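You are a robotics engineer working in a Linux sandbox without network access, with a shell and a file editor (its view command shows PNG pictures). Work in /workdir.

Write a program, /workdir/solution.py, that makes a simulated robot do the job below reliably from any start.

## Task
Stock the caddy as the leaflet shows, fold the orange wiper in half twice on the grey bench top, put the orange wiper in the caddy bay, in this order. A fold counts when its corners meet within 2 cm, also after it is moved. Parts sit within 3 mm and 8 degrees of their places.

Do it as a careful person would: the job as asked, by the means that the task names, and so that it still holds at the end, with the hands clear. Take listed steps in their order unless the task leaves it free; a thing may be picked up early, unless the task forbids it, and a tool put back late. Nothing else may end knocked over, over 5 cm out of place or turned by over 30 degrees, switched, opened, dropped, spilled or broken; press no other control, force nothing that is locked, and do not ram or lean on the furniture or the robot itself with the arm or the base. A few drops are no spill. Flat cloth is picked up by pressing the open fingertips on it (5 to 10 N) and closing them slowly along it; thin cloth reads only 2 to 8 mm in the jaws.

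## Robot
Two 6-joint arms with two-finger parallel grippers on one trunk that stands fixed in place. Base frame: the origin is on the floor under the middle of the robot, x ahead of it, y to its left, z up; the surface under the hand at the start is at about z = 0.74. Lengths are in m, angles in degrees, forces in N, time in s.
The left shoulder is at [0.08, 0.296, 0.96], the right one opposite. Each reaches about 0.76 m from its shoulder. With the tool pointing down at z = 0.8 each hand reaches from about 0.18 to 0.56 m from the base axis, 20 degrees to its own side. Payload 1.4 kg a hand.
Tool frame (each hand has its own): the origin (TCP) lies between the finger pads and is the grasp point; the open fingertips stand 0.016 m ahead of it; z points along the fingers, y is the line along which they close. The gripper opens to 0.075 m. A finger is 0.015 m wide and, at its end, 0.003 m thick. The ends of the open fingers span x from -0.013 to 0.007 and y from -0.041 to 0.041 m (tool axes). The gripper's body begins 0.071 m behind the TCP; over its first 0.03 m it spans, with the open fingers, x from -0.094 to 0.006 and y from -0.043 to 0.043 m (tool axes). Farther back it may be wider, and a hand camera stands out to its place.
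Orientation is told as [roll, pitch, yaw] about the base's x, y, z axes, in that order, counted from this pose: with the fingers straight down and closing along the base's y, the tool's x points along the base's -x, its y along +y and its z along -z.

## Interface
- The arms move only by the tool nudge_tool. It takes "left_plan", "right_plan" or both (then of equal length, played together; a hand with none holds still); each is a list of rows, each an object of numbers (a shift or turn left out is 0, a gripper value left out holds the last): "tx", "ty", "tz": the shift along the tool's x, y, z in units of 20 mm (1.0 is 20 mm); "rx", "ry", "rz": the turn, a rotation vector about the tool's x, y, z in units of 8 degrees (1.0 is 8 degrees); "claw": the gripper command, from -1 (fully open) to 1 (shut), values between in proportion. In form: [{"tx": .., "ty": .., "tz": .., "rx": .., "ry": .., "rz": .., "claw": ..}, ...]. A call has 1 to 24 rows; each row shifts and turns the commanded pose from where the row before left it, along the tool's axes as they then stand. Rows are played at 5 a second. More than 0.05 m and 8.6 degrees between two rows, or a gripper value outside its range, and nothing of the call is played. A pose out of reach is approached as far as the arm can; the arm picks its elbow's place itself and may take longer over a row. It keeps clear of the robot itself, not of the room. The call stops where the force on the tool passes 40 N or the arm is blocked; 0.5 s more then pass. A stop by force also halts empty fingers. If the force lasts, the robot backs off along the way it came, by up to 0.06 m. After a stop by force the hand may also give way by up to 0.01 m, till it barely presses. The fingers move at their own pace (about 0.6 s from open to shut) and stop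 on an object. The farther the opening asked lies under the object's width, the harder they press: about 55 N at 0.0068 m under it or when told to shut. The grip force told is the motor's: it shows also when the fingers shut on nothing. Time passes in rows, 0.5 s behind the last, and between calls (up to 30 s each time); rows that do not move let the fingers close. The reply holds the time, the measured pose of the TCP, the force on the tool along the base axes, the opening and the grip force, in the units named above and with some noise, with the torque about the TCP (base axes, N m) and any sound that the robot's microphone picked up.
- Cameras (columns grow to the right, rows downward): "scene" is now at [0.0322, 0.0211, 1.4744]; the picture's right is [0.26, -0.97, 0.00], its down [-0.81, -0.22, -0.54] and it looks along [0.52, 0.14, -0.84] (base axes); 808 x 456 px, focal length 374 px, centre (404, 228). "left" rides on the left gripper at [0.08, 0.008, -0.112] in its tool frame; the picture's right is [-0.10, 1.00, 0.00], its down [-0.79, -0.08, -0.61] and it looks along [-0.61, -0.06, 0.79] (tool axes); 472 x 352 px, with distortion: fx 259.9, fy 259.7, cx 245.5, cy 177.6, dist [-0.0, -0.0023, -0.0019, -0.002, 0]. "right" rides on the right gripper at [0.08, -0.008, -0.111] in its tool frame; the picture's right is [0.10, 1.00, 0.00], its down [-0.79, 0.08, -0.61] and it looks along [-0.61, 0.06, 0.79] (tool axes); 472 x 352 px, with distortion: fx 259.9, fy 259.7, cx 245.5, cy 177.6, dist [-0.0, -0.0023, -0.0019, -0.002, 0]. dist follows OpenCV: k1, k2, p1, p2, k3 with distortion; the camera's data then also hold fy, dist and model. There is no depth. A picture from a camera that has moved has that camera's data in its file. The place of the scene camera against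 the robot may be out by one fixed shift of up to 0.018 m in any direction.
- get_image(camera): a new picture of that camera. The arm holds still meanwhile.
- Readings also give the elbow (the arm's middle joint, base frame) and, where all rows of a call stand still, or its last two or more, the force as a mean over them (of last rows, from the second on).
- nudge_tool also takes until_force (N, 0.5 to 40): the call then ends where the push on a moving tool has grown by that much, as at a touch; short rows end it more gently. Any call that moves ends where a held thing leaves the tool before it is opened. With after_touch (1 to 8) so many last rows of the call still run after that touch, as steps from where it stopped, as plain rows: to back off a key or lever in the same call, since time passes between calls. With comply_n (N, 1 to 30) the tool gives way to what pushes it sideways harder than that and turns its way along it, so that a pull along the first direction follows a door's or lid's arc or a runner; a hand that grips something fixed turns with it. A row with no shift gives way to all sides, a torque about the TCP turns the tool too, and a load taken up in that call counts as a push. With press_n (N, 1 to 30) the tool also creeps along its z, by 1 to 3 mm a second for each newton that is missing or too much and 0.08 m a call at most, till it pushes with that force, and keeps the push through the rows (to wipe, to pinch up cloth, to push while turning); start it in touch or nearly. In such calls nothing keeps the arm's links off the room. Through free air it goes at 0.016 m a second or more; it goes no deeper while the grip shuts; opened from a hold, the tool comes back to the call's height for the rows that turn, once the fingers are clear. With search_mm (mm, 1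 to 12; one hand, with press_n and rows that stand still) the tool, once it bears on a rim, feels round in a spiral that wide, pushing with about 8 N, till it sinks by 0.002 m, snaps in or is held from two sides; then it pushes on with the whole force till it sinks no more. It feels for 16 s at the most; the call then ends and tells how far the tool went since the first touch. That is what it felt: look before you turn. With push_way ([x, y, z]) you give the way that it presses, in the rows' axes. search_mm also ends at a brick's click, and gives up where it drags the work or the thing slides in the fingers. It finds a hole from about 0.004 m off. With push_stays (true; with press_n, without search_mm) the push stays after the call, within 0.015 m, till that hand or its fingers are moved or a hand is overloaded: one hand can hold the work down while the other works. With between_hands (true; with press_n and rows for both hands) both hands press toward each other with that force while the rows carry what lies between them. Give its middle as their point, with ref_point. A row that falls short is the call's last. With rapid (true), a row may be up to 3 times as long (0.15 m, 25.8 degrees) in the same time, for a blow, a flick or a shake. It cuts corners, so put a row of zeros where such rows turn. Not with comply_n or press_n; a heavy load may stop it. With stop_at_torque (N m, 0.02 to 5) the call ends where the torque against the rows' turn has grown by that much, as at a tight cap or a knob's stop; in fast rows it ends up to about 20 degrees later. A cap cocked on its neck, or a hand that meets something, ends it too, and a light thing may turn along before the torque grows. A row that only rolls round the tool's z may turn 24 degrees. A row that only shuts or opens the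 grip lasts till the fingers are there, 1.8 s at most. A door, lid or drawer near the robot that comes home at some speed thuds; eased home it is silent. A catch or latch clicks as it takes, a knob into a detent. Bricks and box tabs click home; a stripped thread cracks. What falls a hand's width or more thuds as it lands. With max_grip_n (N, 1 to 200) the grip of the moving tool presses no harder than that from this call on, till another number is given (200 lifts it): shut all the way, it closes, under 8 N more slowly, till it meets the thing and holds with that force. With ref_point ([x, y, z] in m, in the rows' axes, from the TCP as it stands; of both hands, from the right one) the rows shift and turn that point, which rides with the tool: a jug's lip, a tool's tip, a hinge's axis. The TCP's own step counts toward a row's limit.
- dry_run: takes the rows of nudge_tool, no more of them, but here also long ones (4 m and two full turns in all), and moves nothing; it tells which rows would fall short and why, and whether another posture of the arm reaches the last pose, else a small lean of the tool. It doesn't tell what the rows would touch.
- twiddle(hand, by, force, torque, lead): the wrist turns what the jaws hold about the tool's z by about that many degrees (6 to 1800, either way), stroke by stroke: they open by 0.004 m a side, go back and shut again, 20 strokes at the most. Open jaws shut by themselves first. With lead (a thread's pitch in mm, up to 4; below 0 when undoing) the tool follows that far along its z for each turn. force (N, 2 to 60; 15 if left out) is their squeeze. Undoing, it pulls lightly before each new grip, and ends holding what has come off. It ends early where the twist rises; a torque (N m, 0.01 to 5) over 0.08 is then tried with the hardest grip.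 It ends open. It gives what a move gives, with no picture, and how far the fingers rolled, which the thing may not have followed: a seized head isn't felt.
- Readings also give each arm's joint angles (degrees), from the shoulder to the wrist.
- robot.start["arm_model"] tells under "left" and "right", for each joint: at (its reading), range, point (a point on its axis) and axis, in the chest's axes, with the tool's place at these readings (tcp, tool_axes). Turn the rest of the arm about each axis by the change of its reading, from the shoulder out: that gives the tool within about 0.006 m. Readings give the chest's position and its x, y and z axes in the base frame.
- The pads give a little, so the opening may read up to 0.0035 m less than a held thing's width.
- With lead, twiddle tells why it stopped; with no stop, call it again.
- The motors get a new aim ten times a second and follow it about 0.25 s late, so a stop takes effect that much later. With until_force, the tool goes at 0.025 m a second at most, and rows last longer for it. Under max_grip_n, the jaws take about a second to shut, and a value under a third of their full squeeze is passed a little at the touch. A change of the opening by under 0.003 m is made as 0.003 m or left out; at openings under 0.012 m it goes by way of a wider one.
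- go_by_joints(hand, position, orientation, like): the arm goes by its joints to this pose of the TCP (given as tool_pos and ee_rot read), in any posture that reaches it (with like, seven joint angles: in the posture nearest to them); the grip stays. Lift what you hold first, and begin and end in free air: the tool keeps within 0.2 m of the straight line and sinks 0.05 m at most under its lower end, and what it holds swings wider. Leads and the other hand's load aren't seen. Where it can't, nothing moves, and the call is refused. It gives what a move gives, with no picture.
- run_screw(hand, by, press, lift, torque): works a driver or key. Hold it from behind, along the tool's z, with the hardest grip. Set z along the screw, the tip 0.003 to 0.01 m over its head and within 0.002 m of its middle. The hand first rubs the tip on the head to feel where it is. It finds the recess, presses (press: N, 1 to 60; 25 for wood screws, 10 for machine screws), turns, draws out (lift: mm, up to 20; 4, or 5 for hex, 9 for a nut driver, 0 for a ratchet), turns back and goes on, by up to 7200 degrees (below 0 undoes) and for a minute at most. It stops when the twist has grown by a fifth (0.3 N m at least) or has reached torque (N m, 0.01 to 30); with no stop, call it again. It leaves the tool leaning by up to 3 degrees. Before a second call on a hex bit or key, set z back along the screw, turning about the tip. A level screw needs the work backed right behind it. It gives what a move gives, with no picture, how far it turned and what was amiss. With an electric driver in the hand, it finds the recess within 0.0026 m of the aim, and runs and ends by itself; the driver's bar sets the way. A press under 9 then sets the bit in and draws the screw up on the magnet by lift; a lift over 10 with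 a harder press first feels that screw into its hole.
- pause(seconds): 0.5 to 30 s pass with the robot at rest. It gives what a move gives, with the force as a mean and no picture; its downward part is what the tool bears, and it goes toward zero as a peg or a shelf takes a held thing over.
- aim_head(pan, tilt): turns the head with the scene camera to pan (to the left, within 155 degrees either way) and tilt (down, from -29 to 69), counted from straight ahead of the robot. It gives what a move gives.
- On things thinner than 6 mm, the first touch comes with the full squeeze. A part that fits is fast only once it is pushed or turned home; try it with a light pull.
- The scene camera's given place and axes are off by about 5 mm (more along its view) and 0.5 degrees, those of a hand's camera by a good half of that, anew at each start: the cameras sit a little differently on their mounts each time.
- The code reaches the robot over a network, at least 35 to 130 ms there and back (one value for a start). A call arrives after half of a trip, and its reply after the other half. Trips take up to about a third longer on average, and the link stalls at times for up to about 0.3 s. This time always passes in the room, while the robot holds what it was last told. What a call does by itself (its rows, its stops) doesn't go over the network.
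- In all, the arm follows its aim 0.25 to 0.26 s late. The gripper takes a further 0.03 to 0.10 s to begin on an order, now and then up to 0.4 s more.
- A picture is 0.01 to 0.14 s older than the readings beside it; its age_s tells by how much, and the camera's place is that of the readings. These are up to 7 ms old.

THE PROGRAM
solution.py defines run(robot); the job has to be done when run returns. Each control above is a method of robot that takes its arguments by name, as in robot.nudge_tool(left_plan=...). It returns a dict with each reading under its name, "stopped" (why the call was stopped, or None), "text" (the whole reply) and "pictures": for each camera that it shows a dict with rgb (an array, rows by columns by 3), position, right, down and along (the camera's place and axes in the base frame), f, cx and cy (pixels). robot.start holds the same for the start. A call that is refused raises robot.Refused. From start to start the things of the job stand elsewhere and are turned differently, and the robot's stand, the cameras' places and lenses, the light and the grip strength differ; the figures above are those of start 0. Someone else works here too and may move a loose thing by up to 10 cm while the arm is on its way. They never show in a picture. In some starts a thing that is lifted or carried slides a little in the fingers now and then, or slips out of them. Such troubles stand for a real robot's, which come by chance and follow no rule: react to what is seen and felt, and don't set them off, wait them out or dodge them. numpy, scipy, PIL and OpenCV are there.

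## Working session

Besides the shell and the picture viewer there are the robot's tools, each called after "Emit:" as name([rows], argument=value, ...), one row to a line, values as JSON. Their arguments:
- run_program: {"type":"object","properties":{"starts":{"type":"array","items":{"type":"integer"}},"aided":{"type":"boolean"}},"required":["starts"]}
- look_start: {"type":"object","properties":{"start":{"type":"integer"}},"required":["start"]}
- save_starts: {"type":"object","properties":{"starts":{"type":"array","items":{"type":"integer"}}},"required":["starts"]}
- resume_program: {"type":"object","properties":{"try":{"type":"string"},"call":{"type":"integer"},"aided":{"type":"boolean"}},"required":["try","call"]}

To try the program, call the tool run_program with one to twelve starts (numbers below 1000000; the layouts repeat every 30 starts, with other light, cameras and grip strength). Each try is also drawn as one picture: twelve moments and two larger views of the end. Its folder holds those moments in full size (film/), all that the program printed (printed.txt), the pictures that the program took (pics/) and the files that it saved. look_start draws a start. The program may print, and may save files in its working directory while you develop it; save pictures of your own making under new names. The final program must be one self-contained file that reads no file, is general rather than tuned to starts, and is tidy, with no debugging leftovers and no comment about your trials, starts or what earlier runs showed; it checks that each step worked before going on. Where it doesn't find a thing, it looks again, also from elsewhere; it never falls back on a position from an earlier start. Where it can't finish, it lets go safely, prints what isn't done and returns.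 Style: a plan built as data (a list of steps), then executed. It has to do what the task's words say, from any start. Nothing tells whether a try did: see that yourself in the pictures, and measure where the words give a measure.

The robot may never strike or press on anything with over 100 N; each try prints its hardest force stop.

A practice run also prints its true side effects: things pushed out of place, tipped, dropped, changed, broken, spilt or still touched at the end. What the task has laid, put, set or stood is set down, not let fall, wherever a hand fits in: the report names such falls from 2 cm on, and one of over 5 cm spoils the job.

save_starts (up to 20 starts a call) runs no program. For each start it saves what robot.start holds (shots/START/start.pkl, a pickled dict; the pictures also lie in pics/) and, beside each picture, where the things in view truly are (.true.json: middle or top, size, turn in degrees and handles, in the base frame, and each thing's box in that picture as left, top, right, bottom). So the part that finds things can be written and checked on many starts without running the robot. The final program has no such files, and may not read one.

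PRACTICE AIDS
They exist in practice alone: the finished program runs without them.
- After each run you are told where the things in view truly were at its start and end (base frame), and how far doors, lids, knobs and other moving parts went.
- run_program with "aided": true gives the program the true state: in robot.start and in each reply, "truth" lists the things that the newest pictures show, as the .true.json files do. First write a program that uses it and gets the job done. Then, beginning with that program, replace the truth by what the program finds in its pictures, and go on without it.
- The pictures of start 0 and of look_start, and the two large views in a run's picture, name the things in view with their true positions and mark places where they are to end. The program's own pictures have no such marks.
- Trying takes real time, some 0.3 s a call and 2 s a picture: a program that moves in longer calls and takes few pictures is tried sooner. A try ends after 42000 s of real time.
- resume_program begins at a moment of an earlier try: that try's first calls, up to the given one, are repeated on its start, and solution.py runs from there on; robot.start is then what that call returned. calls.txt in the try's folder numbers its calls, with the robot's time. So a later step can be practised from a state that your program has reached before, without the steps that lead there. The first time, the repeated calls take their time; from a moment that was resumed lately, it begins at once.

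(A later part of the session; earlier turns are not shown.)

View /workdir/view/v.png

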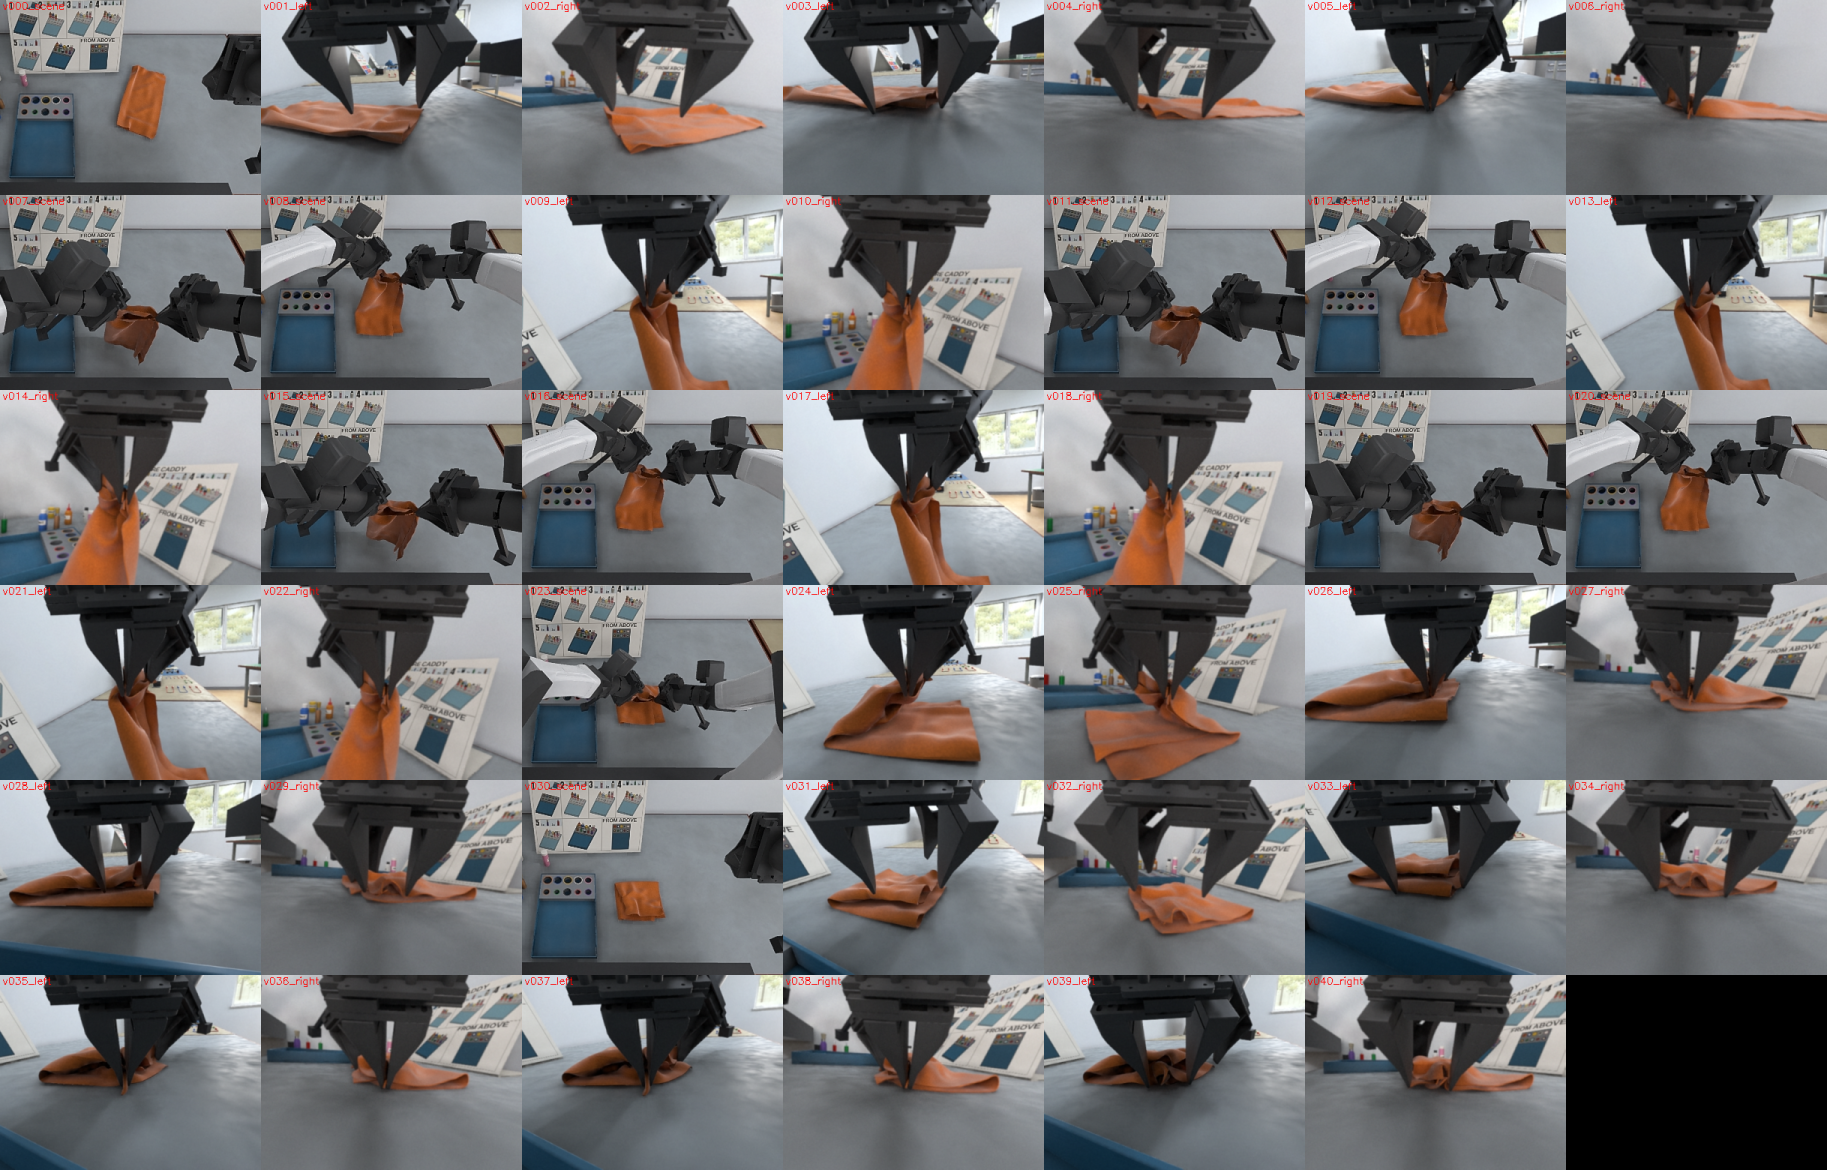

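```bash
cd /workdir/dev; ls; for f in c1[0-9].py c2[0-9].py c30.py; do grep -Hn "weight\|press_n\|force" $f | cut -c1-200 | head -3; done; cat c30.py
```

```text
L.sh
S.sh
build.py
c1.py
c10.py
c11.py
c12.py
c12lib.py
c13.py
c14.py
c14lib.py
c15.py
c16.py
c17.py
c18.py
c19.py
c2.py
c20.py
c21.py
c22.py
c23.py
c24.py
c25.py
c26.py
c27.py
c28.py
c29.py
c3.py
c30.py
c31.py
c32.py
c4.py
c5.py
c6.py
c7.py
c8.py
c8lib.py
c9.py
cal.pkl
calcache.pkl
crop.py
cu.py
dbg.py
e.py
e1.py
e2.py
e3.py
e4.py
e5.py
e6.py
explore.py
f1.py
f2.py
f3.py
f4.py
f5.py
fit1.py
fit2.py
fit3.py
fit4.py
fit5.py
g1.py
g2.py
geo0.py
hand0.py
heaps.py
k1.py
k2.py
k3.py
k4.py
k5.py
keepD.pkl
kin.py
lib.py
mock.py
mont.py
mv.py
old_62.py
old_62b.py
old_66.py
old_66b.py
old_arm.py
old_fold1.py
old_fold2.py
old_handling.py
old_wiper.py
old_wiper2.py
old_wiper3.py
p1.py
p1fit.py
parts0.py
parts1.py
rooms.py
src
sv.py
t1.py
t2.py
tips0.py
trk.py
tu.py
c10.py:6:def scrape(rig,room,h,o,edge,inward,inset=0.020,outside=0.012,force=8,roll=3,lead=0.012):
c10.py:16:        if not rig.sweep({h:way*(opening/2+lead)*arm.opening/opening},arm.opening,0,press_n=force,push_way=(-arm.read[2,:3]).tolist()): break
c10.py:17:    dbg('scraped',arm.opening,'moved',tip_of(arm.pose)-t0,'from edge',(tip_of(arm.pose)-edge)@way-off,arm.force); rig.look(h)
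c11.py:6:def scrape(rig,room,h,o,edge,inward,inset=0.020,outside=0.012,force=8,roll=3,lead=0.012):
c11.py:16:        if not rig.sweep({h:way*(opening/2+lead)*arm.opening/opening},arm.opening,0,press_n=force,push_way=(-arm.read[2,:3]).tolist()): break
c11.py:17:    dbg('scraped',arm.opening,'moved',tip_of(arm.pose)-t0,'from edge',(tip_of(arm.pose)-edge)@way-off,arm.force); rig.look(h)
c12.py:1:def press_close(rig,h,shift,force=8):
c12.py:4:        if not rig.sweep({h:shift*arm.opening/o0},arm.opening,0,press_n=force,push_way=(-arm.read[2,:3]).tolist()): break
c13.py:1:def press_close(rig,h,shift,force=8):
c13.py:4:        if not rig.sweep({h:shift*arm.opening/o0},arm.opening,0,press_n=force,push_way=(-arm.read[2,:3]).tolist()): break
c13.py:33:def scoop(rig,room,h,edge,inward,inset,outside,roll=4,lead=0.008,force=8,lean=None,lift=0.09):
c14.py:11:    for h,p in poses.items(): dbg('touch',h,np.round((tips(rig)[h]-tip_of(p))*1e3,1),rig.arms[h].force)
c14.py:19:        d=tips(rig)[h]-t0; dbg('closing',arm.opening,'pin',round(1e3*(d@way-(w0-arm.opening)/2),1),'side',round(1e3*np.cross(way,d)[2],1),'z',round(1e3*d[2],1),'roll',round(np.degrees(np.arc
c26.py:2:def spread_on(rig,holds,weight):
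c26.py:3:    misses=touch_down(rig,{h:k.pose(1) for h,k in holds.items()},dict.fromkeys(holds,weight)); [rig.look(h) for h in holds]; W('placed')
c26.py:7:    forces={h:[weight*(-0.5*unit(k.pinch.draw)-UP)]*n for h,k in holds.items()}
def trial(rig,room,o,end,kind,a,b,lean):
    c=mine(_D.truth['orange wiper']['own_corners']); al=unit(at_height((c[0]+c[1]-c[2]-c[3]),0)); ac=np.cross(UP,al)
    ids=[2,3] if end=='near' else [0,1]; inw=al if end=='near' else -al
    p=at_height(c[ids].mean(0),WIPER_Z); diag=unit(inw+ac)
    if kind=='straddle': pinch=Pinch(p+a*diag-0.002*UP,np.cross(UP,diag),b,np.zeros(3),facing=diag if end=='near' else None)
    if kind=='across': pinch=Pinch(p+a*ac+(b-0.013)/2*inw,inw,b+0.013,inw*(b+0.013)/2,2,facing=ac)
    if kind=='diag': pinch=Pinch(p+(b-0.013)/2*diag,diag,b+0.013,diag*(b+0.013)/2,2)
    if kind=='side': pinch=Pinch(p+a*inw+(b-0.013)/2*ac,ac,b+0.013,ac*(b+0.013)/2,2)
    hs=holds_for(room,'right',pinch); h=min(hs,key=lambda h:abs(h.lean-lean)+h.cost*0.1)
    dbg('TRIAL',end,kind,a,b,round(h.heading),h.lean); holds={'right':h}
    hover_over(rig,room,holds,0.03)
    try: holds=close_on(rig,holds)
    except Trouble as e: dbg(e); return
    rig.shift({'right':0.07*UP+0.035*inw},rest=2); rig.look('right'); c1=mine(_D.truth['orange wiper']['own_corners'])
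    dbg('RESULT open',rig.arms['right'].opening,'from tip',np.round(np.linalg.norm(c1[ids]-tips(rig)['right'],axis=1),3),'z',c1[ids,2])
    rig.shift({'right':-0.06*UP-0.035*inw})
    h=holds['right']
    if kind=='straddle':
        rig.move({'right':[shifted(h.resting,0.003*UP)]},step=0.01); rig.look('right')
        rig.shift({'right':0.001*UP},jaws={'right':0.06},rest=3); rig.shift({'right':0.04*UP})
    else: set_down(rig,holds)
    rig.look('right'); c2=mine(_D.truth['orange wiper']['own_corners']); dbg('RESULT moved',np.round(1e3*np.linalg.norm(c2-c,axis=1)),'apart',np.round(1e3*np.linalg.norm(c2[[0,2]]-c2[[1,3]],axis=1)))
def run(robot):
    rig,caddy=dev_setup(robot,park=False); room=dev_room(caddy)
    o=survey(rig,'strip')
    for t in TRIALS: trial(rig,room,o,*t)
```

```bash
cd /workdir/dev; sed -i 's/^def close_on(rig, holds, lift=0.025):/def close_on(rig, holds, lift=0.025, weight=7.0):/; s/weights = {hand: 7.0 if hold/weights = {hand: weight if hold/' src/62_handling.py; cat > c33.py <<'E'
def trial(rig,room,s,lat,way,opening,lean,weight,head=None):
    c=mine(_D.truth['orange wiper']['own_corners']); al=unit(at_height((c[0]+c[1]-c[2]-c[3]),0)); ac=np.cross(UP,al)
    p=at_height(c[[2,3]].mean(0),WIPER_Z+0.001)+s*al+lat*ac
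    w={'along':al,'across':ac,'diag':unit(ac-al),'rad':unit(ac+al)}[way]
    hs=[h for h,_ in holds_for(room,'right',Pinch(p,w,opening))]; h=min(hs,key=lambda h:abs(h.lean-lean)+h.cost*0.1)
    dbg('TRIAL',s,lat,way,opening,round(h.heading),h.lean,weight); holds={'right':h}
    hover_over(rig,room,holds,0.03)
    try: holds=close_on(rig,holds,weight=weight)
    except Trouble as e: dbg(e); return
    rig.shift({'right':0.04*UP},rest=2); rig.look('right'); c1=mine(_D.truth['orange wiper']['own_corners'])
    dbg('RESULT open',rig.arms['right'].opening,'moved',np.round(1e3*np.linalg.norm(c1-c,axis=1)))
    rig.shift({'right':-0.05*UP})
    set_down(rig,holds)
def run(robot):
    rig,caddy=dev_setup(robot,park=False); room=dev_room(caddy)
    o=survey(rig,'strip')
    for t in [(0.035,0.035,'across',0.04,0,14),(0.10,0.035,'across',0.04,0,25),(0.17,0.035,'across',0.04,20,18),(0.06,0.045,'across',0.07,0,10),(0.13,0.035,'along',0.04,0,18),(0.035,0.03,'across',0.025,0,18)]: trial(rig,room,*t)
E
python3 build.py c33.py 25
```

```text
(no output)
```

Emit:
resume_program(try="074_start25", call=184, aided=true)

```text
start 25: the program ran to its end; ended at 516 s after 116 calls; force stops 0; side effects: none; picture: runs/079_start25/film.png
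truly, at the start (base frame, m): oil bottle middle [0.507, 0.265, 0.784], turned -85.0 degrees; spirit bottle middle [0.41, 0.229, 0.778], turned -69.0 degrees; grease pot middle [0.462, 0.385, 0.764], turned 4.0 degrees; polish bottle middle [0.58, 0.252, 0.774], turned -128.0 degrees; swab tube middle [0.555, 0.142, 0.78], turned 46.0 degrees; brass brush middle [0.453, 0.217, 0.781], turned -90.0 degrees; go gauge middle [0.301, 0.254, 0.773], turned -85.0 degrees; loupe middle [0.197, 0.29, 0.761], turned 62.0 degrees; no-go gauge middle [0.254, 0.328, 0.773], turned -67.0 degrees; bristle brush middle [0.225, 0.215, 0.781], turned -93.0 degrees; orange wiper middle [0.373, -0.197, 0.763], its own corners [[0.375, -0.222, 0.741], [0.304, -0.263, 0.741], [0.411, -0.177, 0.748], [0.425, -0.092, 0.741]], 23% lying open; grey bench top top [0.498, -0.16, 0.74], turned -90.0 degrees; caddy bay top [0.298, 0.055, 0.744], turned -90.0 degrees; care caddy middle [0.348, 0.055, 0.752], turned -90.0 degrees; leaflet middle [0.707, -0.02, 0.873], turned -88.0 degrees
truly, at the end (base frame, m): oil bottle middle [0.507, 0.265, 0.784], turned -85.0 degrees; spirit bottle middle [0.41, 0.229, 0.778], turned -69.0 degrees; grease pot middle [0.462, 0.385, 0.764], turned 4.0 degrees; polish bottle middle [0.58, 0.252, 0.774], turned -128.0 degrees; swab tube middle [0.555, 0.142, 0.78], turned 46.0 degrees; brass brush middle [0.453, 0.217, 0.781], turned -90.0 degrees; go gauge middle [0.301, 0.254, 0.773], turned -85.0 degrees; loupe middle [0.197, 0.29, 0.761], turned 62.0 degrees; no-go gauge middle [0.254, 0.328, 0.773], turned -67.0 degrees; bristle brush middle [0.225, 0.215, 0.781], turned -93.0 degrees; orange wiper middle [0.463, -0.319, 0.749], its own corners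 [[0.533, -0.431, 0.745], [0.576, -0.404, 0.748], [0.327, -0.303, 0.742], [0.353, -0.335, 0.741]], 36% lying open; grey bench top top [0.498, -0.16, 0.74], turned -90.0 degrees; caddy bay top [0.298, 0.055, 0.744], turned -90.0 degrees; care caddy middle [0.348, 0.055, 0.752], turned -90.0 degrees; leaflet middle [0.707, -0.02, 0.873], turned -88.0 degrees
```

```bash
cd /workdir/dev; R=$(ls ../runs | tail -1); echo $R; X='seen\|track\|tips\|end \[\|wiper\|fold1' C=220 ./L.sh $R 5 1 1
```

```text
079_start25
[c1 t329.3] # strip 0.0413
[c1 t329.3] TRIAL 0.035 0.035 across 0.04 -21 0 14
[c6 t338.7] touch {'right': (([-2.7, -0.7, -3.1]), ([ 1.3,  0.9, 14.8]))}
[c10 t344.2] closed [0.0019]
[c13 t346.8] RESULT open 0.0019 moved [27.  1.  1. 63.]
[c18 t352.3] touch {'right': (([-0.8, -0.7, -1.5]), ([0. , 0.4, 3. ]))}
[c22 t362.4] TRIAL 0.1 0.035 across 0.04 -23 0 25
[c27 t370.4] touch {'right': (([-2.1, -1.5, -6. ]), ([ 1.7, -0.7, 24.1]))}
[c30 t380.4] closed [0.0022]
[c33 t383.0] RESULT open 0.0022 moved [47.  0.  1. 32.]
[c37 t387.6] touch {'right': (([-0.5,  2.1, -1.3]), ([-1. , -0.5,  2.4]))}
[c41 t397.4] TRIAL 0.17 0.035 across 0.04 -25 20 18
[c46 t405.4] touch {'right': (([-6.2,  1.3, -6.3]), ([ 1.1, -0.4, 17.3]))}
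[c49 t408.9] closed [0.0022]
[c52 t411.7] RESULT open 0.0022 moved [46.  0.  1.  0.]
[c56 t416.3] touch {'right': (([-1.6,  0.1, -1.2]), ([ 0.1, -1.4,  2.6]))}
[c60 t430.8] TRIAL 0.06 0.045 across 0.07 -22 0 10
[c65 t439.0] touch {'right': (([-3. , -0.1, -3.1]), ([ 1. , -0.1, 10.8]))}
[c68 t449.1] closed [0.0043]
[c71 t451.5] RESULT open 0.0043 moved [32. 24. 42. 41.]
[c75 t456.1] touch {'right': (([-1.6,  0.4, -0.1]), ([0.2, 0.2, 5.8]))}
[c79 t461.0] TRIAL 0.13 0.035 along 0.04 65 0 18
[c82 t469.3] touch {'right': (([-0.3,  2.6, -5.1]), ([-0.4,  0.2, 17.9]))}
[c85 t477.6] closed [0.0027]
[c88 t480.2] RESULT open 0.0027 moved [40.  3.  7.  8.]
[c93 t485.8] touch {'right': (([-0.5,  0.3, -1.6]), ([-0.5, -1.2,  3.3]))}
[c97 t490.7] TRIAL 0.035 0.03 across 0.025 -24 0 18
[c102 t501.1] touch {'right': (([-3.1,  0.2, -4. ]), ([ 0.3, -0.4, 16.9]))}
[c105 t503.7] closed [0.0081]
[c108 t506.3] RESULT open 0.0073 moved [ 6.  0.  4. 22.]
[c112 t510.9] touch {'right': (([-2.1, -0.2,  0.4]), ([-0.2, -0.7,  2.3]))}
```

View /workdir/view/v.png

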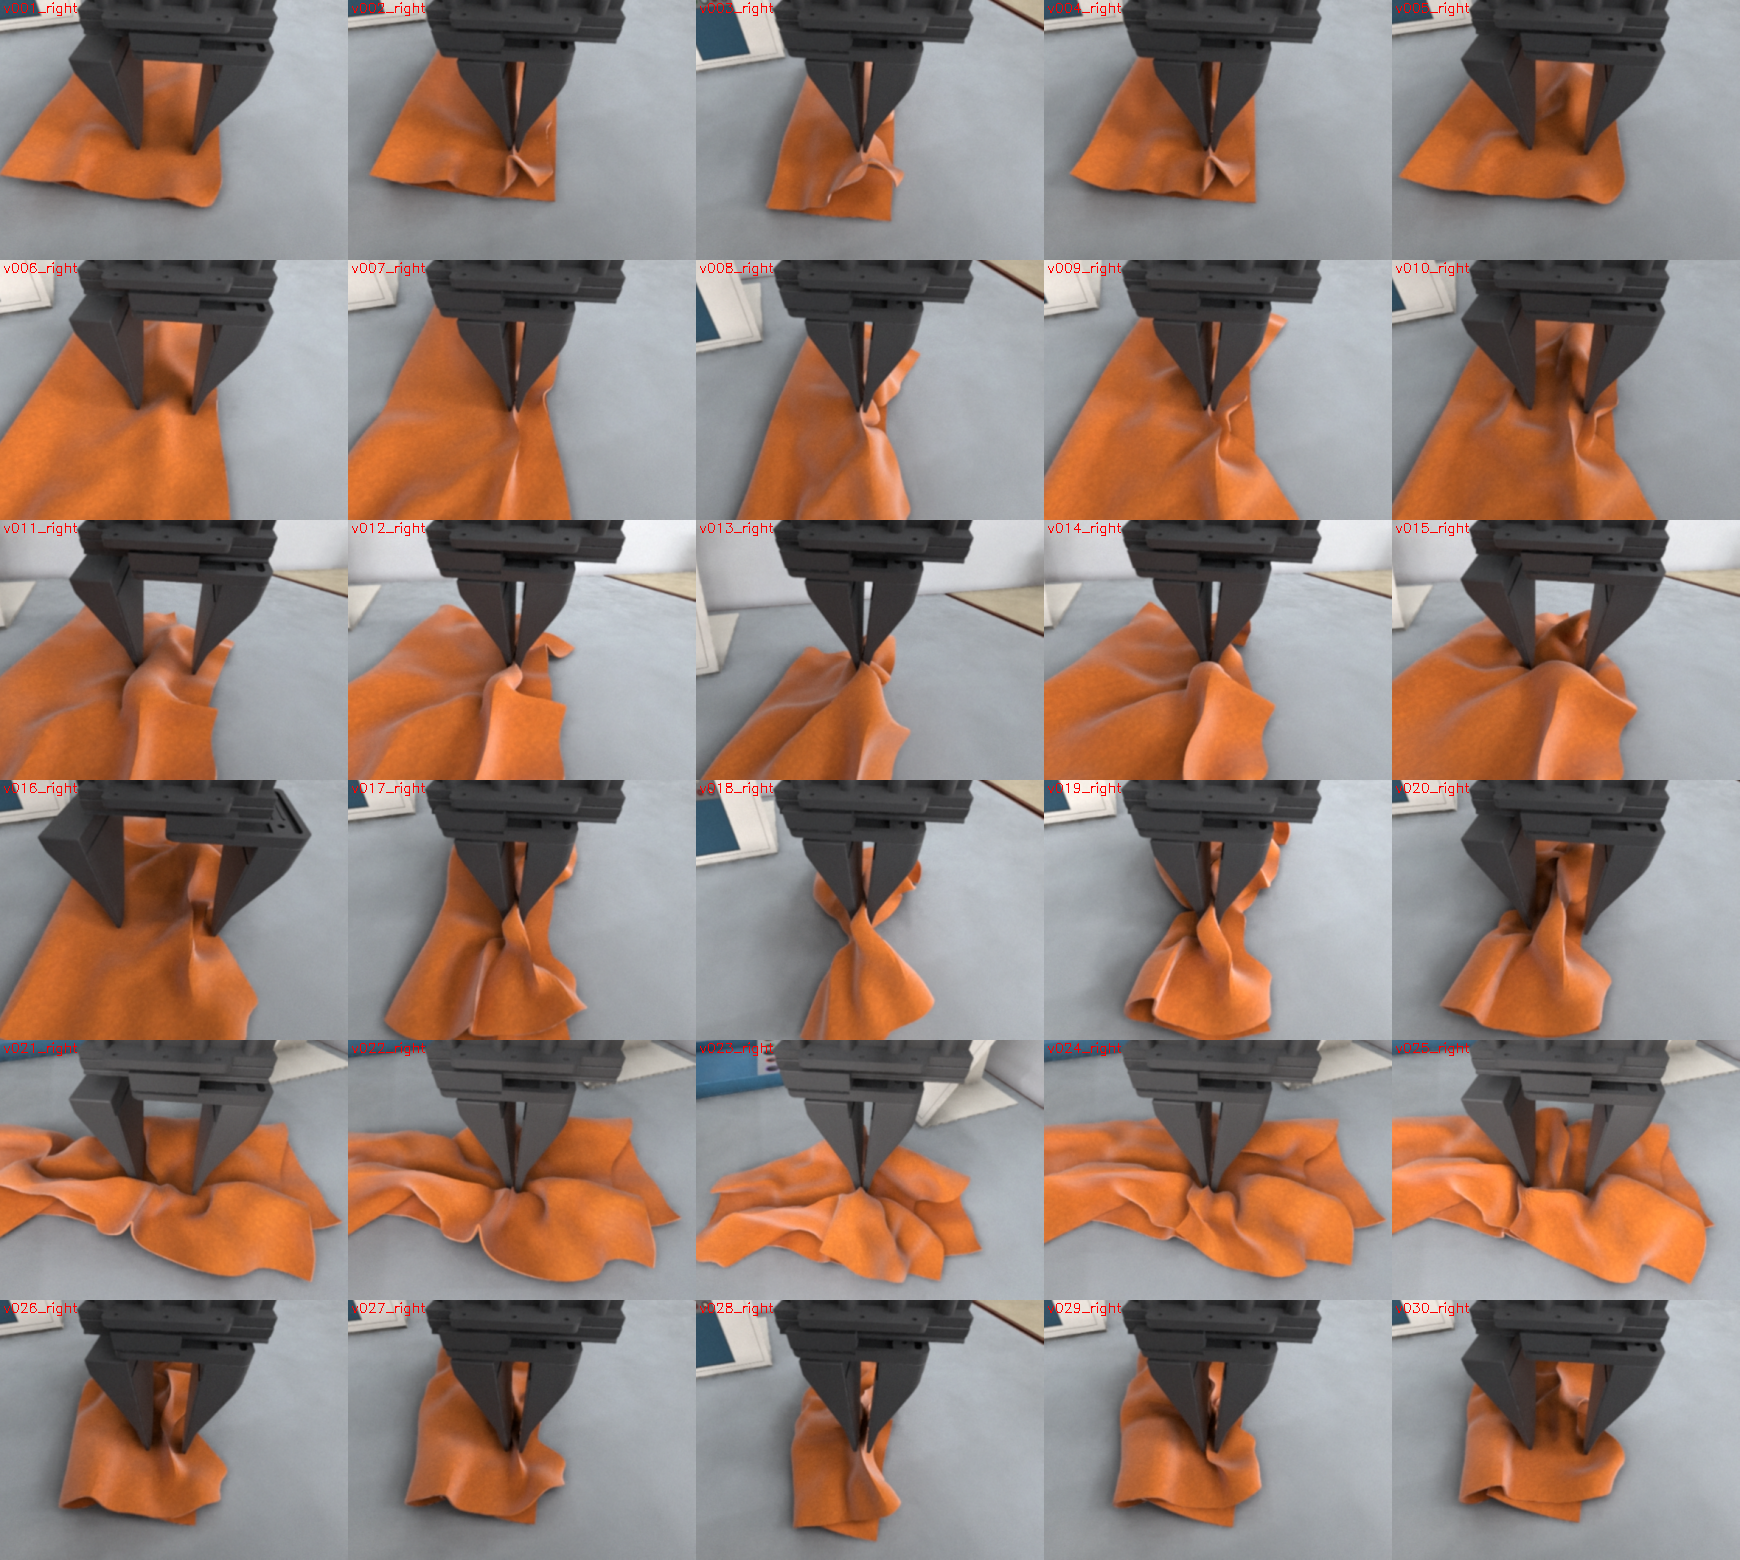

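```bash
cd /workdir/dev; sed -i 's/^def close_on(rig, holds, lift=0.025, weight=7.0):/def close_on(rig, holds, lift=0.025):/; s/weights = {hand: weight if hold/weights = {hand: 7.0 if hold/' src/62_handling.py; python3 - <<'E'
p='src/66_folding.py'; s=open(p).read()
a=s.index("# Gathering a corner"); b=s.index("# Where a gathered")
s=s[:a]+'''# Gathering a corner: where the fingertips meet, along the hem and into the cloth, and how far outside it they begin.
GATHER, OUTSIDE = np.array([0.020, 0.030]), 0.009
'''+s[b:]
a=s.index("    def astride"); b=s.index("    def pinches")
s=s[:a]+'''    def astride(self, hand, up=0.0):
        """The pinch that gathers all plies of a corner: each finger pushes one edge squarely in and pulls on neither."""
        meeting = at_height(self.corners[hand], BENCH_Z + up) + GATHER @ self.ways[hand]
        first, second = (GATHER + OUTSIDE)[:, None] * self.ways[hand]
        drift = (first + second) / 2
        return Pinch(meeting - drift, unit(first - second), np.linalg.norm(first - second), drift, drift)

'''+s[b:]
open(p,'w').write(s)
E
cat > c34.py <<'E'
def rel(rig,goal,tag):
    f=goal.inward; l=np.cross(UP,f); M=np.array([f,l,UP])
    c=mine(_D.truth['orange wiper']['own_corners']); g=goal.corners['right']
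    dbg('#',tag,'c0',np.round(1e3*M@(c[0]-g)),'c1-c0',np.round(1e3*M@(c[1]-c[0])),'c2-c3',np.round(1e3*M@(c[2]-c[3])),'sides',np.round(1e3*np.linalg.norm(c[[0,1]]-c[[3,2]],axis=1)))
def run(robot):
    rig,caddy=dev_setup(robot,park=False); room=dev_room(caddy)
    o=survey(rig,'strip')
    goal=folding_end(room,False)
    axes={hand:hold.axes for hand,hold in choose_holds(room,goal.pinches(0.006)).items()}
    take_hem(rig,room,hem_toward(o,165),0.0)
    for k in (1,0):
        tracks={hand:track-SIDE[hand]*k*CREASE_FIRST[:,None]*UP for hand,track in goal.track(DRAWING).items()}
        carry_wiper(rig,room,{hand:track[0] for hand,track in tracks.items()},axes); rig.take(robot.pause(seconds=2)); rig.look('scene'); rel(rig,goal,'hang')
        lead_wiper(rig,room,{hand:track[1:] for hand,track in tracks.items()},axes); rig.look('scene'); rel(rig,goal,'laid')
E
python3 build.py c34.py 25
```

```text
(no output)
```

Emit:
resume_program(try="074_start25", call=184, aided=true)

```text
start 25: the program ran to its end; ended at 337 s after 4 calls; force stops 0; side effects: none; picture: runs/080_start25/film.png
truly, at the start (base frame, m): oil bottle middle [0.507, 0.265, 0.784], turned -85.0 degrees; spirit bottle middle [0.41, 0.229, 0.778], turned -69.0 degrees; grease pot middle [0.462, 0.385, 0.764], turned 4.0 degrees; polish bottle middle [0.58, 0.252, 0.774], turned -128.0 degrees; swab tube middle [0.555, 0.142, 0.78], turned 46.0 degrees; brass brush middle [0.453, 0.217, 0.781], turned -90.0 degrees; go gauge middle [0.301, 0.254, 0.773], turned -85.0 degrees; loupe middle [0.197, 0.29, 0.761], turned 62.0 degrees; no-go gauge middle [0.254, 0.328, 0.773], turned -67.0 degrees; bristle brush middle [0.225, 0.215, 0.781], turned -93.0 degrees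; orange wiper middle [0.373, -0.197, 0.763], its own corners [[0.375, -0.222, 0.741], [0.304, -0.263, 0.741], [0.411, -0.177, 0.748], [0.425, -0.092, 0.741]], 23% lying open; grey bench top top [0.498, -0.16, 0.74], turned -90.0 degrees; caddy bay top [0.298, 0.055, 0.744], turned -90.0 degrees; care caddy middle [0.348, 0.055, 0.752], turned -90.0 degrees; leaflet middle [0.707, -0.02, 0.873], turned -88.0 degrees
truly, at the end (base frame, m): oil bottle middle [0.507, 0.265, 0.784], turned -85.0 degrees; spirit bottle middle [0.41, 0.229, 0.778], turned -69.0 degrees; grease pot middle [0.462, 0.385, 0.764], turned 4.0 degrees; polish bottle middle [0.58, 0.252, 0.774], turned -128.0 degrees; swab tube middle [0.555, 0.142, 0.78], turned 46.0 degrees; brass brush middle [0.453, 0.217, 0.781], turned -90.0 degrees; bristle brush middle [0.225, 0.215, 0.781], turned -93.0 degrees; orange wiper middle [0.486, -0.305, 0.744], its own corners [[0.595, -0.421, 0.741], [0.605, -0.413, 0.748], [0.329, -0.313, 0.741], [0.329, -0.311, 0.742]], 48% lying open; grey bench top top [0.498, -0.16, 0.74], turned -90.0 degrees; caddy bay top [0.298, 0.055, 0.744], turned -90.0 degrees; care caddy middle [0.348, 0.055, 0.752], turned -90.0 degrees; leaflet middle [0.707, -0.02, 0.873], turned -88.0 degrees
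```

```bash
cd /workdir/dev; R=$(ls ../runs | tail -1); echo $R; X='seen\|track\|tips\|end \[\|fold1' C=220 ./L.sh $R 5 1 1
```

```text
080_start25
[c1 t329.3] # strip 0.0413
[c1 t329.3] wiper # strip [[0.595, -0.421, 0.741], [0.605, -0.413, 0.748], [0.329, -0.313, 0.741], [0.329, -0.311, 0.742]] 0.48 0.763 sides [0.288 0.015 0.294 0.002]
[c1 t329.3] chosen 7.0 [(-63, 45, ([ 0.3685, -0.1126])), (43, 45, ([ 0.3463, -0.2387]))]
[c1 t329.3] chosen 19.8 [(-77, 40, ([ 0.3855, -0.1985])), (30, 45, ([ 0.3322, -0.3195]))]
[c4 t336.7] hem {'left': ([ 0.3781, -0.1892,  0.742 ]), 'right': ([ 0.3311, -0.3089,  0.742 ])} ['right']
[c4 t336.7] Traceback (most recent call last):
  File "solution.py", line 2046, in run
    try: _run(Rec(robot))
         ~~~~^^^^^^^^^^^^
  File "solution.py", line 2038, in run
    take_hem(rig,room,hem_toward(o,165),0.0)
  File "solution.py", line 1866, in take_hem
                          ~~~~~~~~~~~~^^^^^^^^^^^^^^^^^^^^^^^^^^^^^^^^^^^^^^^^^^^^^^^^^^^^^^^^
  File "solution.py", line 1527, in choose_holds
    raise Trouble("the hands cannot take the wiper where it lies")
<run_path>.Trouble: the hands cannot take the wiper where it lies
```

View /workdir/view/v.png

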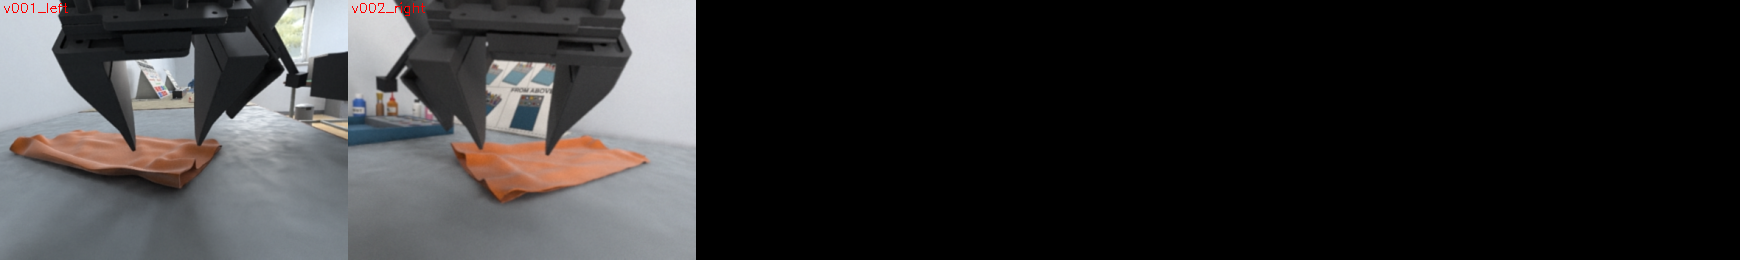

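```bash
cd /workdir/dev; python3 - <<'E'
p='src/66_folding.py'; s=open(p).read()
s=s.replace("GATHER, OUTSIDE = np.array([0.020, 0.030]), 0.009",'GATHER, OUTSIDE = {"left": np.array([0.012, 0.032]), "right": np.array([0.019, 0.032])}, 0.009')
s=s.replace("+ GATHER @ self","+ GATHER[hand] @ self").replace("(GATHER + OUTSIDE)","(GATHER[hand] + OUTSIDE)")
open(p,'w').write(s)
E
python3 build.py c34.py 25; cat > t1.py <<'E'
from lib import *
import lib; lib._D.on=False
from rooms import *
room=room_of(25)
hem=Hem.straight({'left':np.array([0.3783,-0.1893,0.742]),'right':np.array([0.3313,-0.3096,0.742])},level(-20))
h=choose_holds(room,hem.pinches())
for o in (0.05,0): print(o,balls_apart(*[balls_at(k,v.pose(o),o) for k,v in h.items()]))
E
python3 t1.py
```

```text
chosen 12.2 [(-84, 40, array([ 0.3885, -0.1949])), (34, 45, array([ 0.3438, -0.3091]))]
0.05 0.038623185193307985
0 0.0292718896437675
```

Emit:
resume_program(try="074_start25", call=184, aided=true)

```text
start 25: the program ran to its end; ended at 371 s after 24 calls; force stops 0; side effects: press wiper is still touched; picture: runs/081_start25/film.png
truly, at the start (base frame, m): oil bottle middle [0.507, 0.265, 0.784], turned -85.0 degrees; spirit bottle middle [0.41, 0.229, 0.778], turned -69.0 degrees; grease pot middle [0.462, 0.385, 0.764], turned 4.0 degrees; polish bottle middle [0.58, 0.252, 0.774], turned -128.0 degrees; swab tube middle [0.555, 0.142, 0.78], turned 46.0 degrees; brass brush middle [0.453, 0.217, 0.781], turned -90.0 degrees; go gauge middle [0.301, 0.254, 0.773], turned -85.0 degrees; loupe middle [0.197, 0.29, 0.761], turned 62.0 degrees; no-go gauge middle [0.254, 0.328, 0.773], turned -67.0 degrees; bristle brush middle [0.225, 0.215, 0.781], turned -93.0 degrees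; orange wiper middle [0.373, -0.197, 0.763], its own corners [[0.375, -0.222, 0.741], [0.304, -0.263, 0.741], [0.411, -0.177, 0.748], [0.425, -0.092, 0.741]], 23% lying open; grey bench top top [0.498, -0.16, 0.74], turned -90.0 degrees; caddy bay top [0.298, 0.055, 0.744], turned -90.0 degrees; care caddy middle [0.348, 0.055, 0.752], turned -90.0 degrees; leaflet middle [0.707, -0.02, 0.873], turned -88.0 degrees
truly, at the end (base frame, m): oil bottle middle [0.507, 0.265, 0.784], turned -85.0 degrees; spirit bottle middle [0.41, 0.229, 0.778], turned -69.0 degrees; grease pot middle [0.462, 0.385, 0.764], turned 4.0 degrees; polish bottle middle [0.58, 0.252, 0.774], turned -128.0 degrees; swab tube middle [0.555, 0.142, 0.78], turned 46.0 degrees; brass brush middle [0.453, 0.217, 0.781], turned -90.0 degrees; go gauge middle [0.301, 0.254, 0.773], turned -85.0 degrees; loupe middle [0.197, 0.29, 0.761], turned 62.0 degrees; bristle brush middle [0.225, 0.215, 0.781], turned -93.0 degrees; orange wiper middle [0.425, -0.174, 0.824], its own corners [[0.331, -0.21, 0.751], [0.324, -0.194, 0.747], [0.421, -0.251, 0.927], [0.418, -0.253, 0.929]], 23% lying open; grey bench top top [0.498, -0.16, 0.74], turned -90.0 degrees; caddy bay top [0.298, 0.055, 0.744], turned -90.0 degrees; care caddy middle [0.348, 0.055, 0.752], turned -90.0 degrees; leaflet middle [0.707, -0.02, 0.873], turned -88.0 degrees
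```

```bash
cd /workdir/dev; R=$(ls ../runs | tail -1); echo $R; X='seen\|track\|tips\|end \[\|fold1' C=220 ./L.sh $R 5 1 1
```

```text
081_start25
[c1 t329.3] # strip 0.0413
[c1 t329.3] wiper # strip [[0.595, -0.421, 0.741], [0.605, -0.413, 0.748], [0.329, -0.313, 0.741], [0.329, -0.311, 0.742]] 0.48 0.763 sides [0.288 0.015 0.294 0.002]
[c1 t329.3] chosen 5.9 [(-73, 40, ([ 0.3502, -0.1089])), (46, 45, ([ 0.3272, -0.2394]))]
[c1 t329.3] chosen 9.1 [(-87, 40, ([ 0.388 , -0.1952])), (32, 40, ([ 0.333 , -0.3204]))]
[c4 t336.4] hem {'left': ([ 0.3781, -0.1892,  0.742 ]), 'right': ([ 0.3308, -0.309 ,  0.742 ])} ['right']
[c4 t336.4] chosen 12.6 [(-84, 40, ([ 0.3883, -0.1948])), (34, 45, ([ 0.3434, -0.3086]))]
[c8 t341.9] touch {'left': (([-2. ,  1.9, -0.1]), ([-2.7,  2.7,  6.7])), 'right': (([-0.7, -0.3,  0.1]), ([-1.6, -0.4,  5.6]))}
[c13 t346.1] closed [0.0016, 0.0043]
[c13 t346.1] wiper closed [[0.594, -0.422, 0.741], [0.604, -0.413, 0.748], [0.352, -0.316, 0.751], [0.349, -0.319, 0.754]] 0.43 0.77 sides [0.266 0.015 0.27  0.005]
[c17 t355.3] # hang c0 [-61.   3.  35.] c1-c0 [ 7. 11.  0.] c2-c3 [ 2.  3. -2.] sides [274. 272.]
[c19 t359.1] # laid c0 [22.  9.  7.] c1-c0 [-13.  21.  -5.] c2-c3 [ 3.  2. -2.] sides [199. 209.]
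[c22 t366.6] # hang c0 [-59.  35.  23.] c1-c0 [-3.  4.  0.] c2-c3 [ 2.  3. -2.] sides [277. 274.]
[c24 t370.5] # laid c0 [10. 35.  9.] c1-c0 [-10.  15.  -3.] c2-c3 [ 3.  2. -2.] sides [203. 211.]
```

View /workdir/view/v.png

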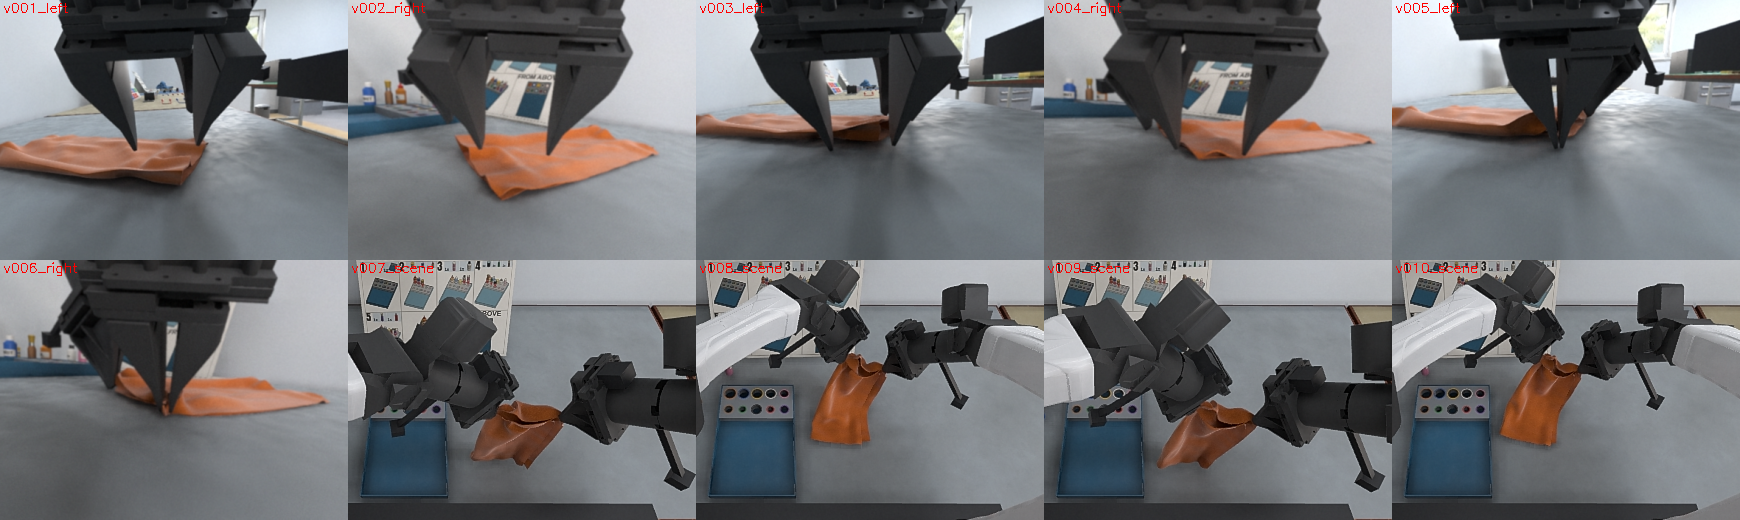

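```bash
cd /workdir/dev; sed -n 198,202p ../runs/081_start25/calls.txt | cut -c1-60; cat > c35.py <<'E'
def rel(rig,goal,tag):
    f=goal.inward; l=np.cross(UP,f); M=np.array([f,l,UP])
    c=mine(_D.truth['orange wiper']['own_corners']); g=goal.corners['right']
    dbg('#',tag,'c0',np.round(1e3*M@(c[0]-g)),'c1-c0',np.round(1e3*M@(c[1]-c[0])),'sides',np.round(1e3*np.linalg.norm(c[[0,1]]-c[[3,2]],axis=1)))
V={1:[(0.04,.285),(0.035,.255),(0.01,.23),(-0.02,.205),(-0.05,.185),(-0.075,.17)],
2:[(0.01,.285),(0.01,.255),(-0.005,.235),(-0.025,.21),(-0.045,.185),(-0.065,.165)],
3:[(0.06,.285),(0.045,.265),(0.015,.245),(-0.015,.22),(-0.045,.195),(-0.075,.17)]}
def run(robot):
    rig,caddy=dev_setup(robot,park=False); room=dev_room(caddy)
    goal=folding_end(room,False); l=np.cross(UP,goal.inward)
    axes={hand:hold.axes for hand,hold in choose_holds(room,goal.pinches(0.006)).items()}
    for v,k,wide in [(2,1,0),(1,1,0),(3,1,0),(2,0,0),(1,0,0),(2,1,0.012),(1,1,0.012),(2,2,0),(2,1,0)]:
        tracks={hand:track-SIDE[hand]*k*CREASE_FIRST[:,None]*UP+SIDE[hand]*wide/2*l for hand,track in goal.track(V[v]).items()}
        lead_wiper(rig,room,{h:line(tips(rig)[h],t[0],4) for h,t in tracks.items()},axes,rest=8); rig.look('scene'); rel(rig,goal,f'hang {v} {k} {wide}')
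        lead_wiper(rig,room,{hand:track[1:] for hand,track in tracks.items()},axes); rig.look('scene'); rel(rig,goal,'laid')
E
python3 build.py c35.py 25
```

```text
198 347.6 s nudge_tool
199 352.8 s nudge_tool
200 355.3 s pause
201 355.4 s get_image
202 359.1 s nudge_tool
```

Emit:
resume_program(try="081_start25", call=200, aided=true)

```text
start 25: the program ran to its end; ended at 424 s after 36 calls; force stops 0; side effects: press wiper is still touched; picture: runs/082_start25/film.png
truly, at the start (base frame, m): oil bottle middle [0.507, 0.265, 0.784], turned -85.0 degrees; spirit bottle middle [0.41, 0.229, 0.778], turned -69.0 degrees; grease pot middle [0.462, 0.385, 0.764], turned 4.0 degrees; polish bottle middle [0.58, 0.252, 0.774], turned -128.0 degrees; swab tube middle [0.555, 0.142, 0.78], turned 46.0 degrees; brass brush middle [0.453, 0.217, 0.781], turned -90.0 degrees; go gauge middle [0.301, 0.254, 0.773], turned -85.0 degrees; loupe middle [0.197, 0.29, 0.761], turned 62.0 degrees; no-go gauge middle [0.254, 0.328, 0.773], turned -67.0 degrees; bristle brush middle [0.225, 0.215, 0.781], turned -93.0 degrees; orange wiper middle [0.373, -0.197, 0.763], its own corners [[0.375, -0.222, 0.741], [0.304, -0.263, 0.741], [0.411, -0.177, 0.748], [0.425, -0.092, 0.741]], 23% lying open; grey bench top top [0.498, -0.16, 0.74], turned -90.0 degrees; caddy bay top [0.298, 0.055, 0.744], turned -90.0 degrees; care caddy middle [0.348, 0.055, 0.752], turned -90.0 degrees; leaflet middle [0.707, -0.02, 0.873], turned -88.0 degrees
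truly, at the end (base frame, m): oil bottle middle [0.507, 0.265, 0.784], turned -85.0 degrees; spirit bottle middle [0.41, 0.229, 0.778], turned -69.0 degrees; grease pot middle [0.462, 0.385, 0.764], turned 4.0 degrees; polish bottle middle [0.58, 0.252, 0.774], turned -128.0 degrees; swab tube middle [0.555, 0.142, 0.78], turned 46.0 degrees; brass brush middle [0.453, 0.217, 0.781], turned -90.0 degrees; go gauge middle [0.301, 0.254, 0.773], turned -85.0 degrees; loupe middle [0.197, 0.29, 0.761], turned 62.0 degrees; bristle brush middle [0.225, 0.215, 0.781], turned -93.0 degrees; orange wiper middle [0.431, -0.182, 0.815], its own corners [[0.386, -0.258, 0.746], [0.368, -0.245, 0.746], [0.405, -0.248, 0.914], [0.402, -0.251, 0.915]], 17% lying open; grey bench top top [0.498, -0.16, 0.74], turned -90.0 degrees; caddy bay top [0.298, 0.055, 0.744], turned -90.0 degrees; care caddy middle [0.348, 0.055, 0.752], turned -90.0 degrees; leaflet middle [0.707, -0.02, 0.873], turned -88.0 degrees
```

```bash
cd /workdir/dev; R=$(ls ../runs | tail -1); echo $R; X='seen\|track\|tips\|end \[\|fold1' C=220 ./L.sh $R 6 0.85 0
```

```text
082_start25
[c0 t355.3] chosen 5.9 [(-73, 40, ([ 0.3502, -0.1089])), (46, 45, ([ 0.3272, -0.2394]))]
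[c2 t359.6] # hang 2 1 0 c0 [27. 16. 26.] c1-c0 [12. 12.  0.] sides [276. 275.]
[c4 t362.8] # laid c0 [104.   1.   3.] c1-c0 [-44.   3.  -4.] sides [171. 174.]
[c6 t367.1] # hang 1 1 0 c0 [ -7. -12.  41.] c1-c0 [ 5. 12. -3.] sides [270. 271.]
[c8 t370.4] # laid c0 [52.  1.  7.] c1-c0 [-21.  10.  -2.] sides [176. 184.]
[c10 t374.6] # hang 3 1 0 c0 [-28.  -5.  36.] c1-c0 [ 2. 12.  0.] sides [271. 269.]
[c12 t377.9] # laid c0 [29. 12.  4.] c1-c0 [-10.  13.  -1.] sides [187. 191.]
[c14 t382.2] # hang 2 0 0 c0 [33. 46. 23.] c1-c0 [-7.  7. -1.] sides [276. 275.]
[c16 t385.6] # laid c0 [77. 39.  1.] c1-c0 [-44.  18.  -2.] sides [176. 186.]
[c18 t390.0] # hang 1 0 0 c0 [10. 28. 28.] c1-c0 [-13.   7.  -2.] sides [272. 272.]
[c20 t393.3] # laid c0 [27. 50.  1.] c1-c0 [-23.  12.  -2.] sides [194. 207.]
[c22 t397.6] # hang 2 1 0.012 c0 [ 24. -14.  37.] c1-c0 [-8. 14.  1.] sides [272. 268.]
[c24 t400.8] # laid c0 [82.  1.  1.] c1-c0 [-17.   5.   2.] sides [170. 167.]
[c26 t405.1] # hang 1 1 0.012 c0 [ -8. -18.  41.] c1-c0 [-7. 14.  1.] sides [270. 267.]
[c28 t408.4] # laid c0 [42. -3.  2.] c1-c0 [-19.  10.   0.] sides [183. 188.]
[c30 t412.7] # hang 2 2 0 c0 [  6. -14.  52.] c1-c0 [ 6. 17.  0.] sides [270. 267.]
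[c32 t416.0] # laid c0 [ 90. -23.   4.] c1-c0 [-22.  14.  -1.] sides [170. 169.]
[c34 t420.3] # hang 2 1 0 c0 [ 26. -14.  39.] c1-c0 [ 4. 14.  0.] sides [273. 270.]
[c36 t423.5] # laid c0 [72. -3.  4.] c1-c0 [-19.  10.   0.] sides [170. 172.]
```

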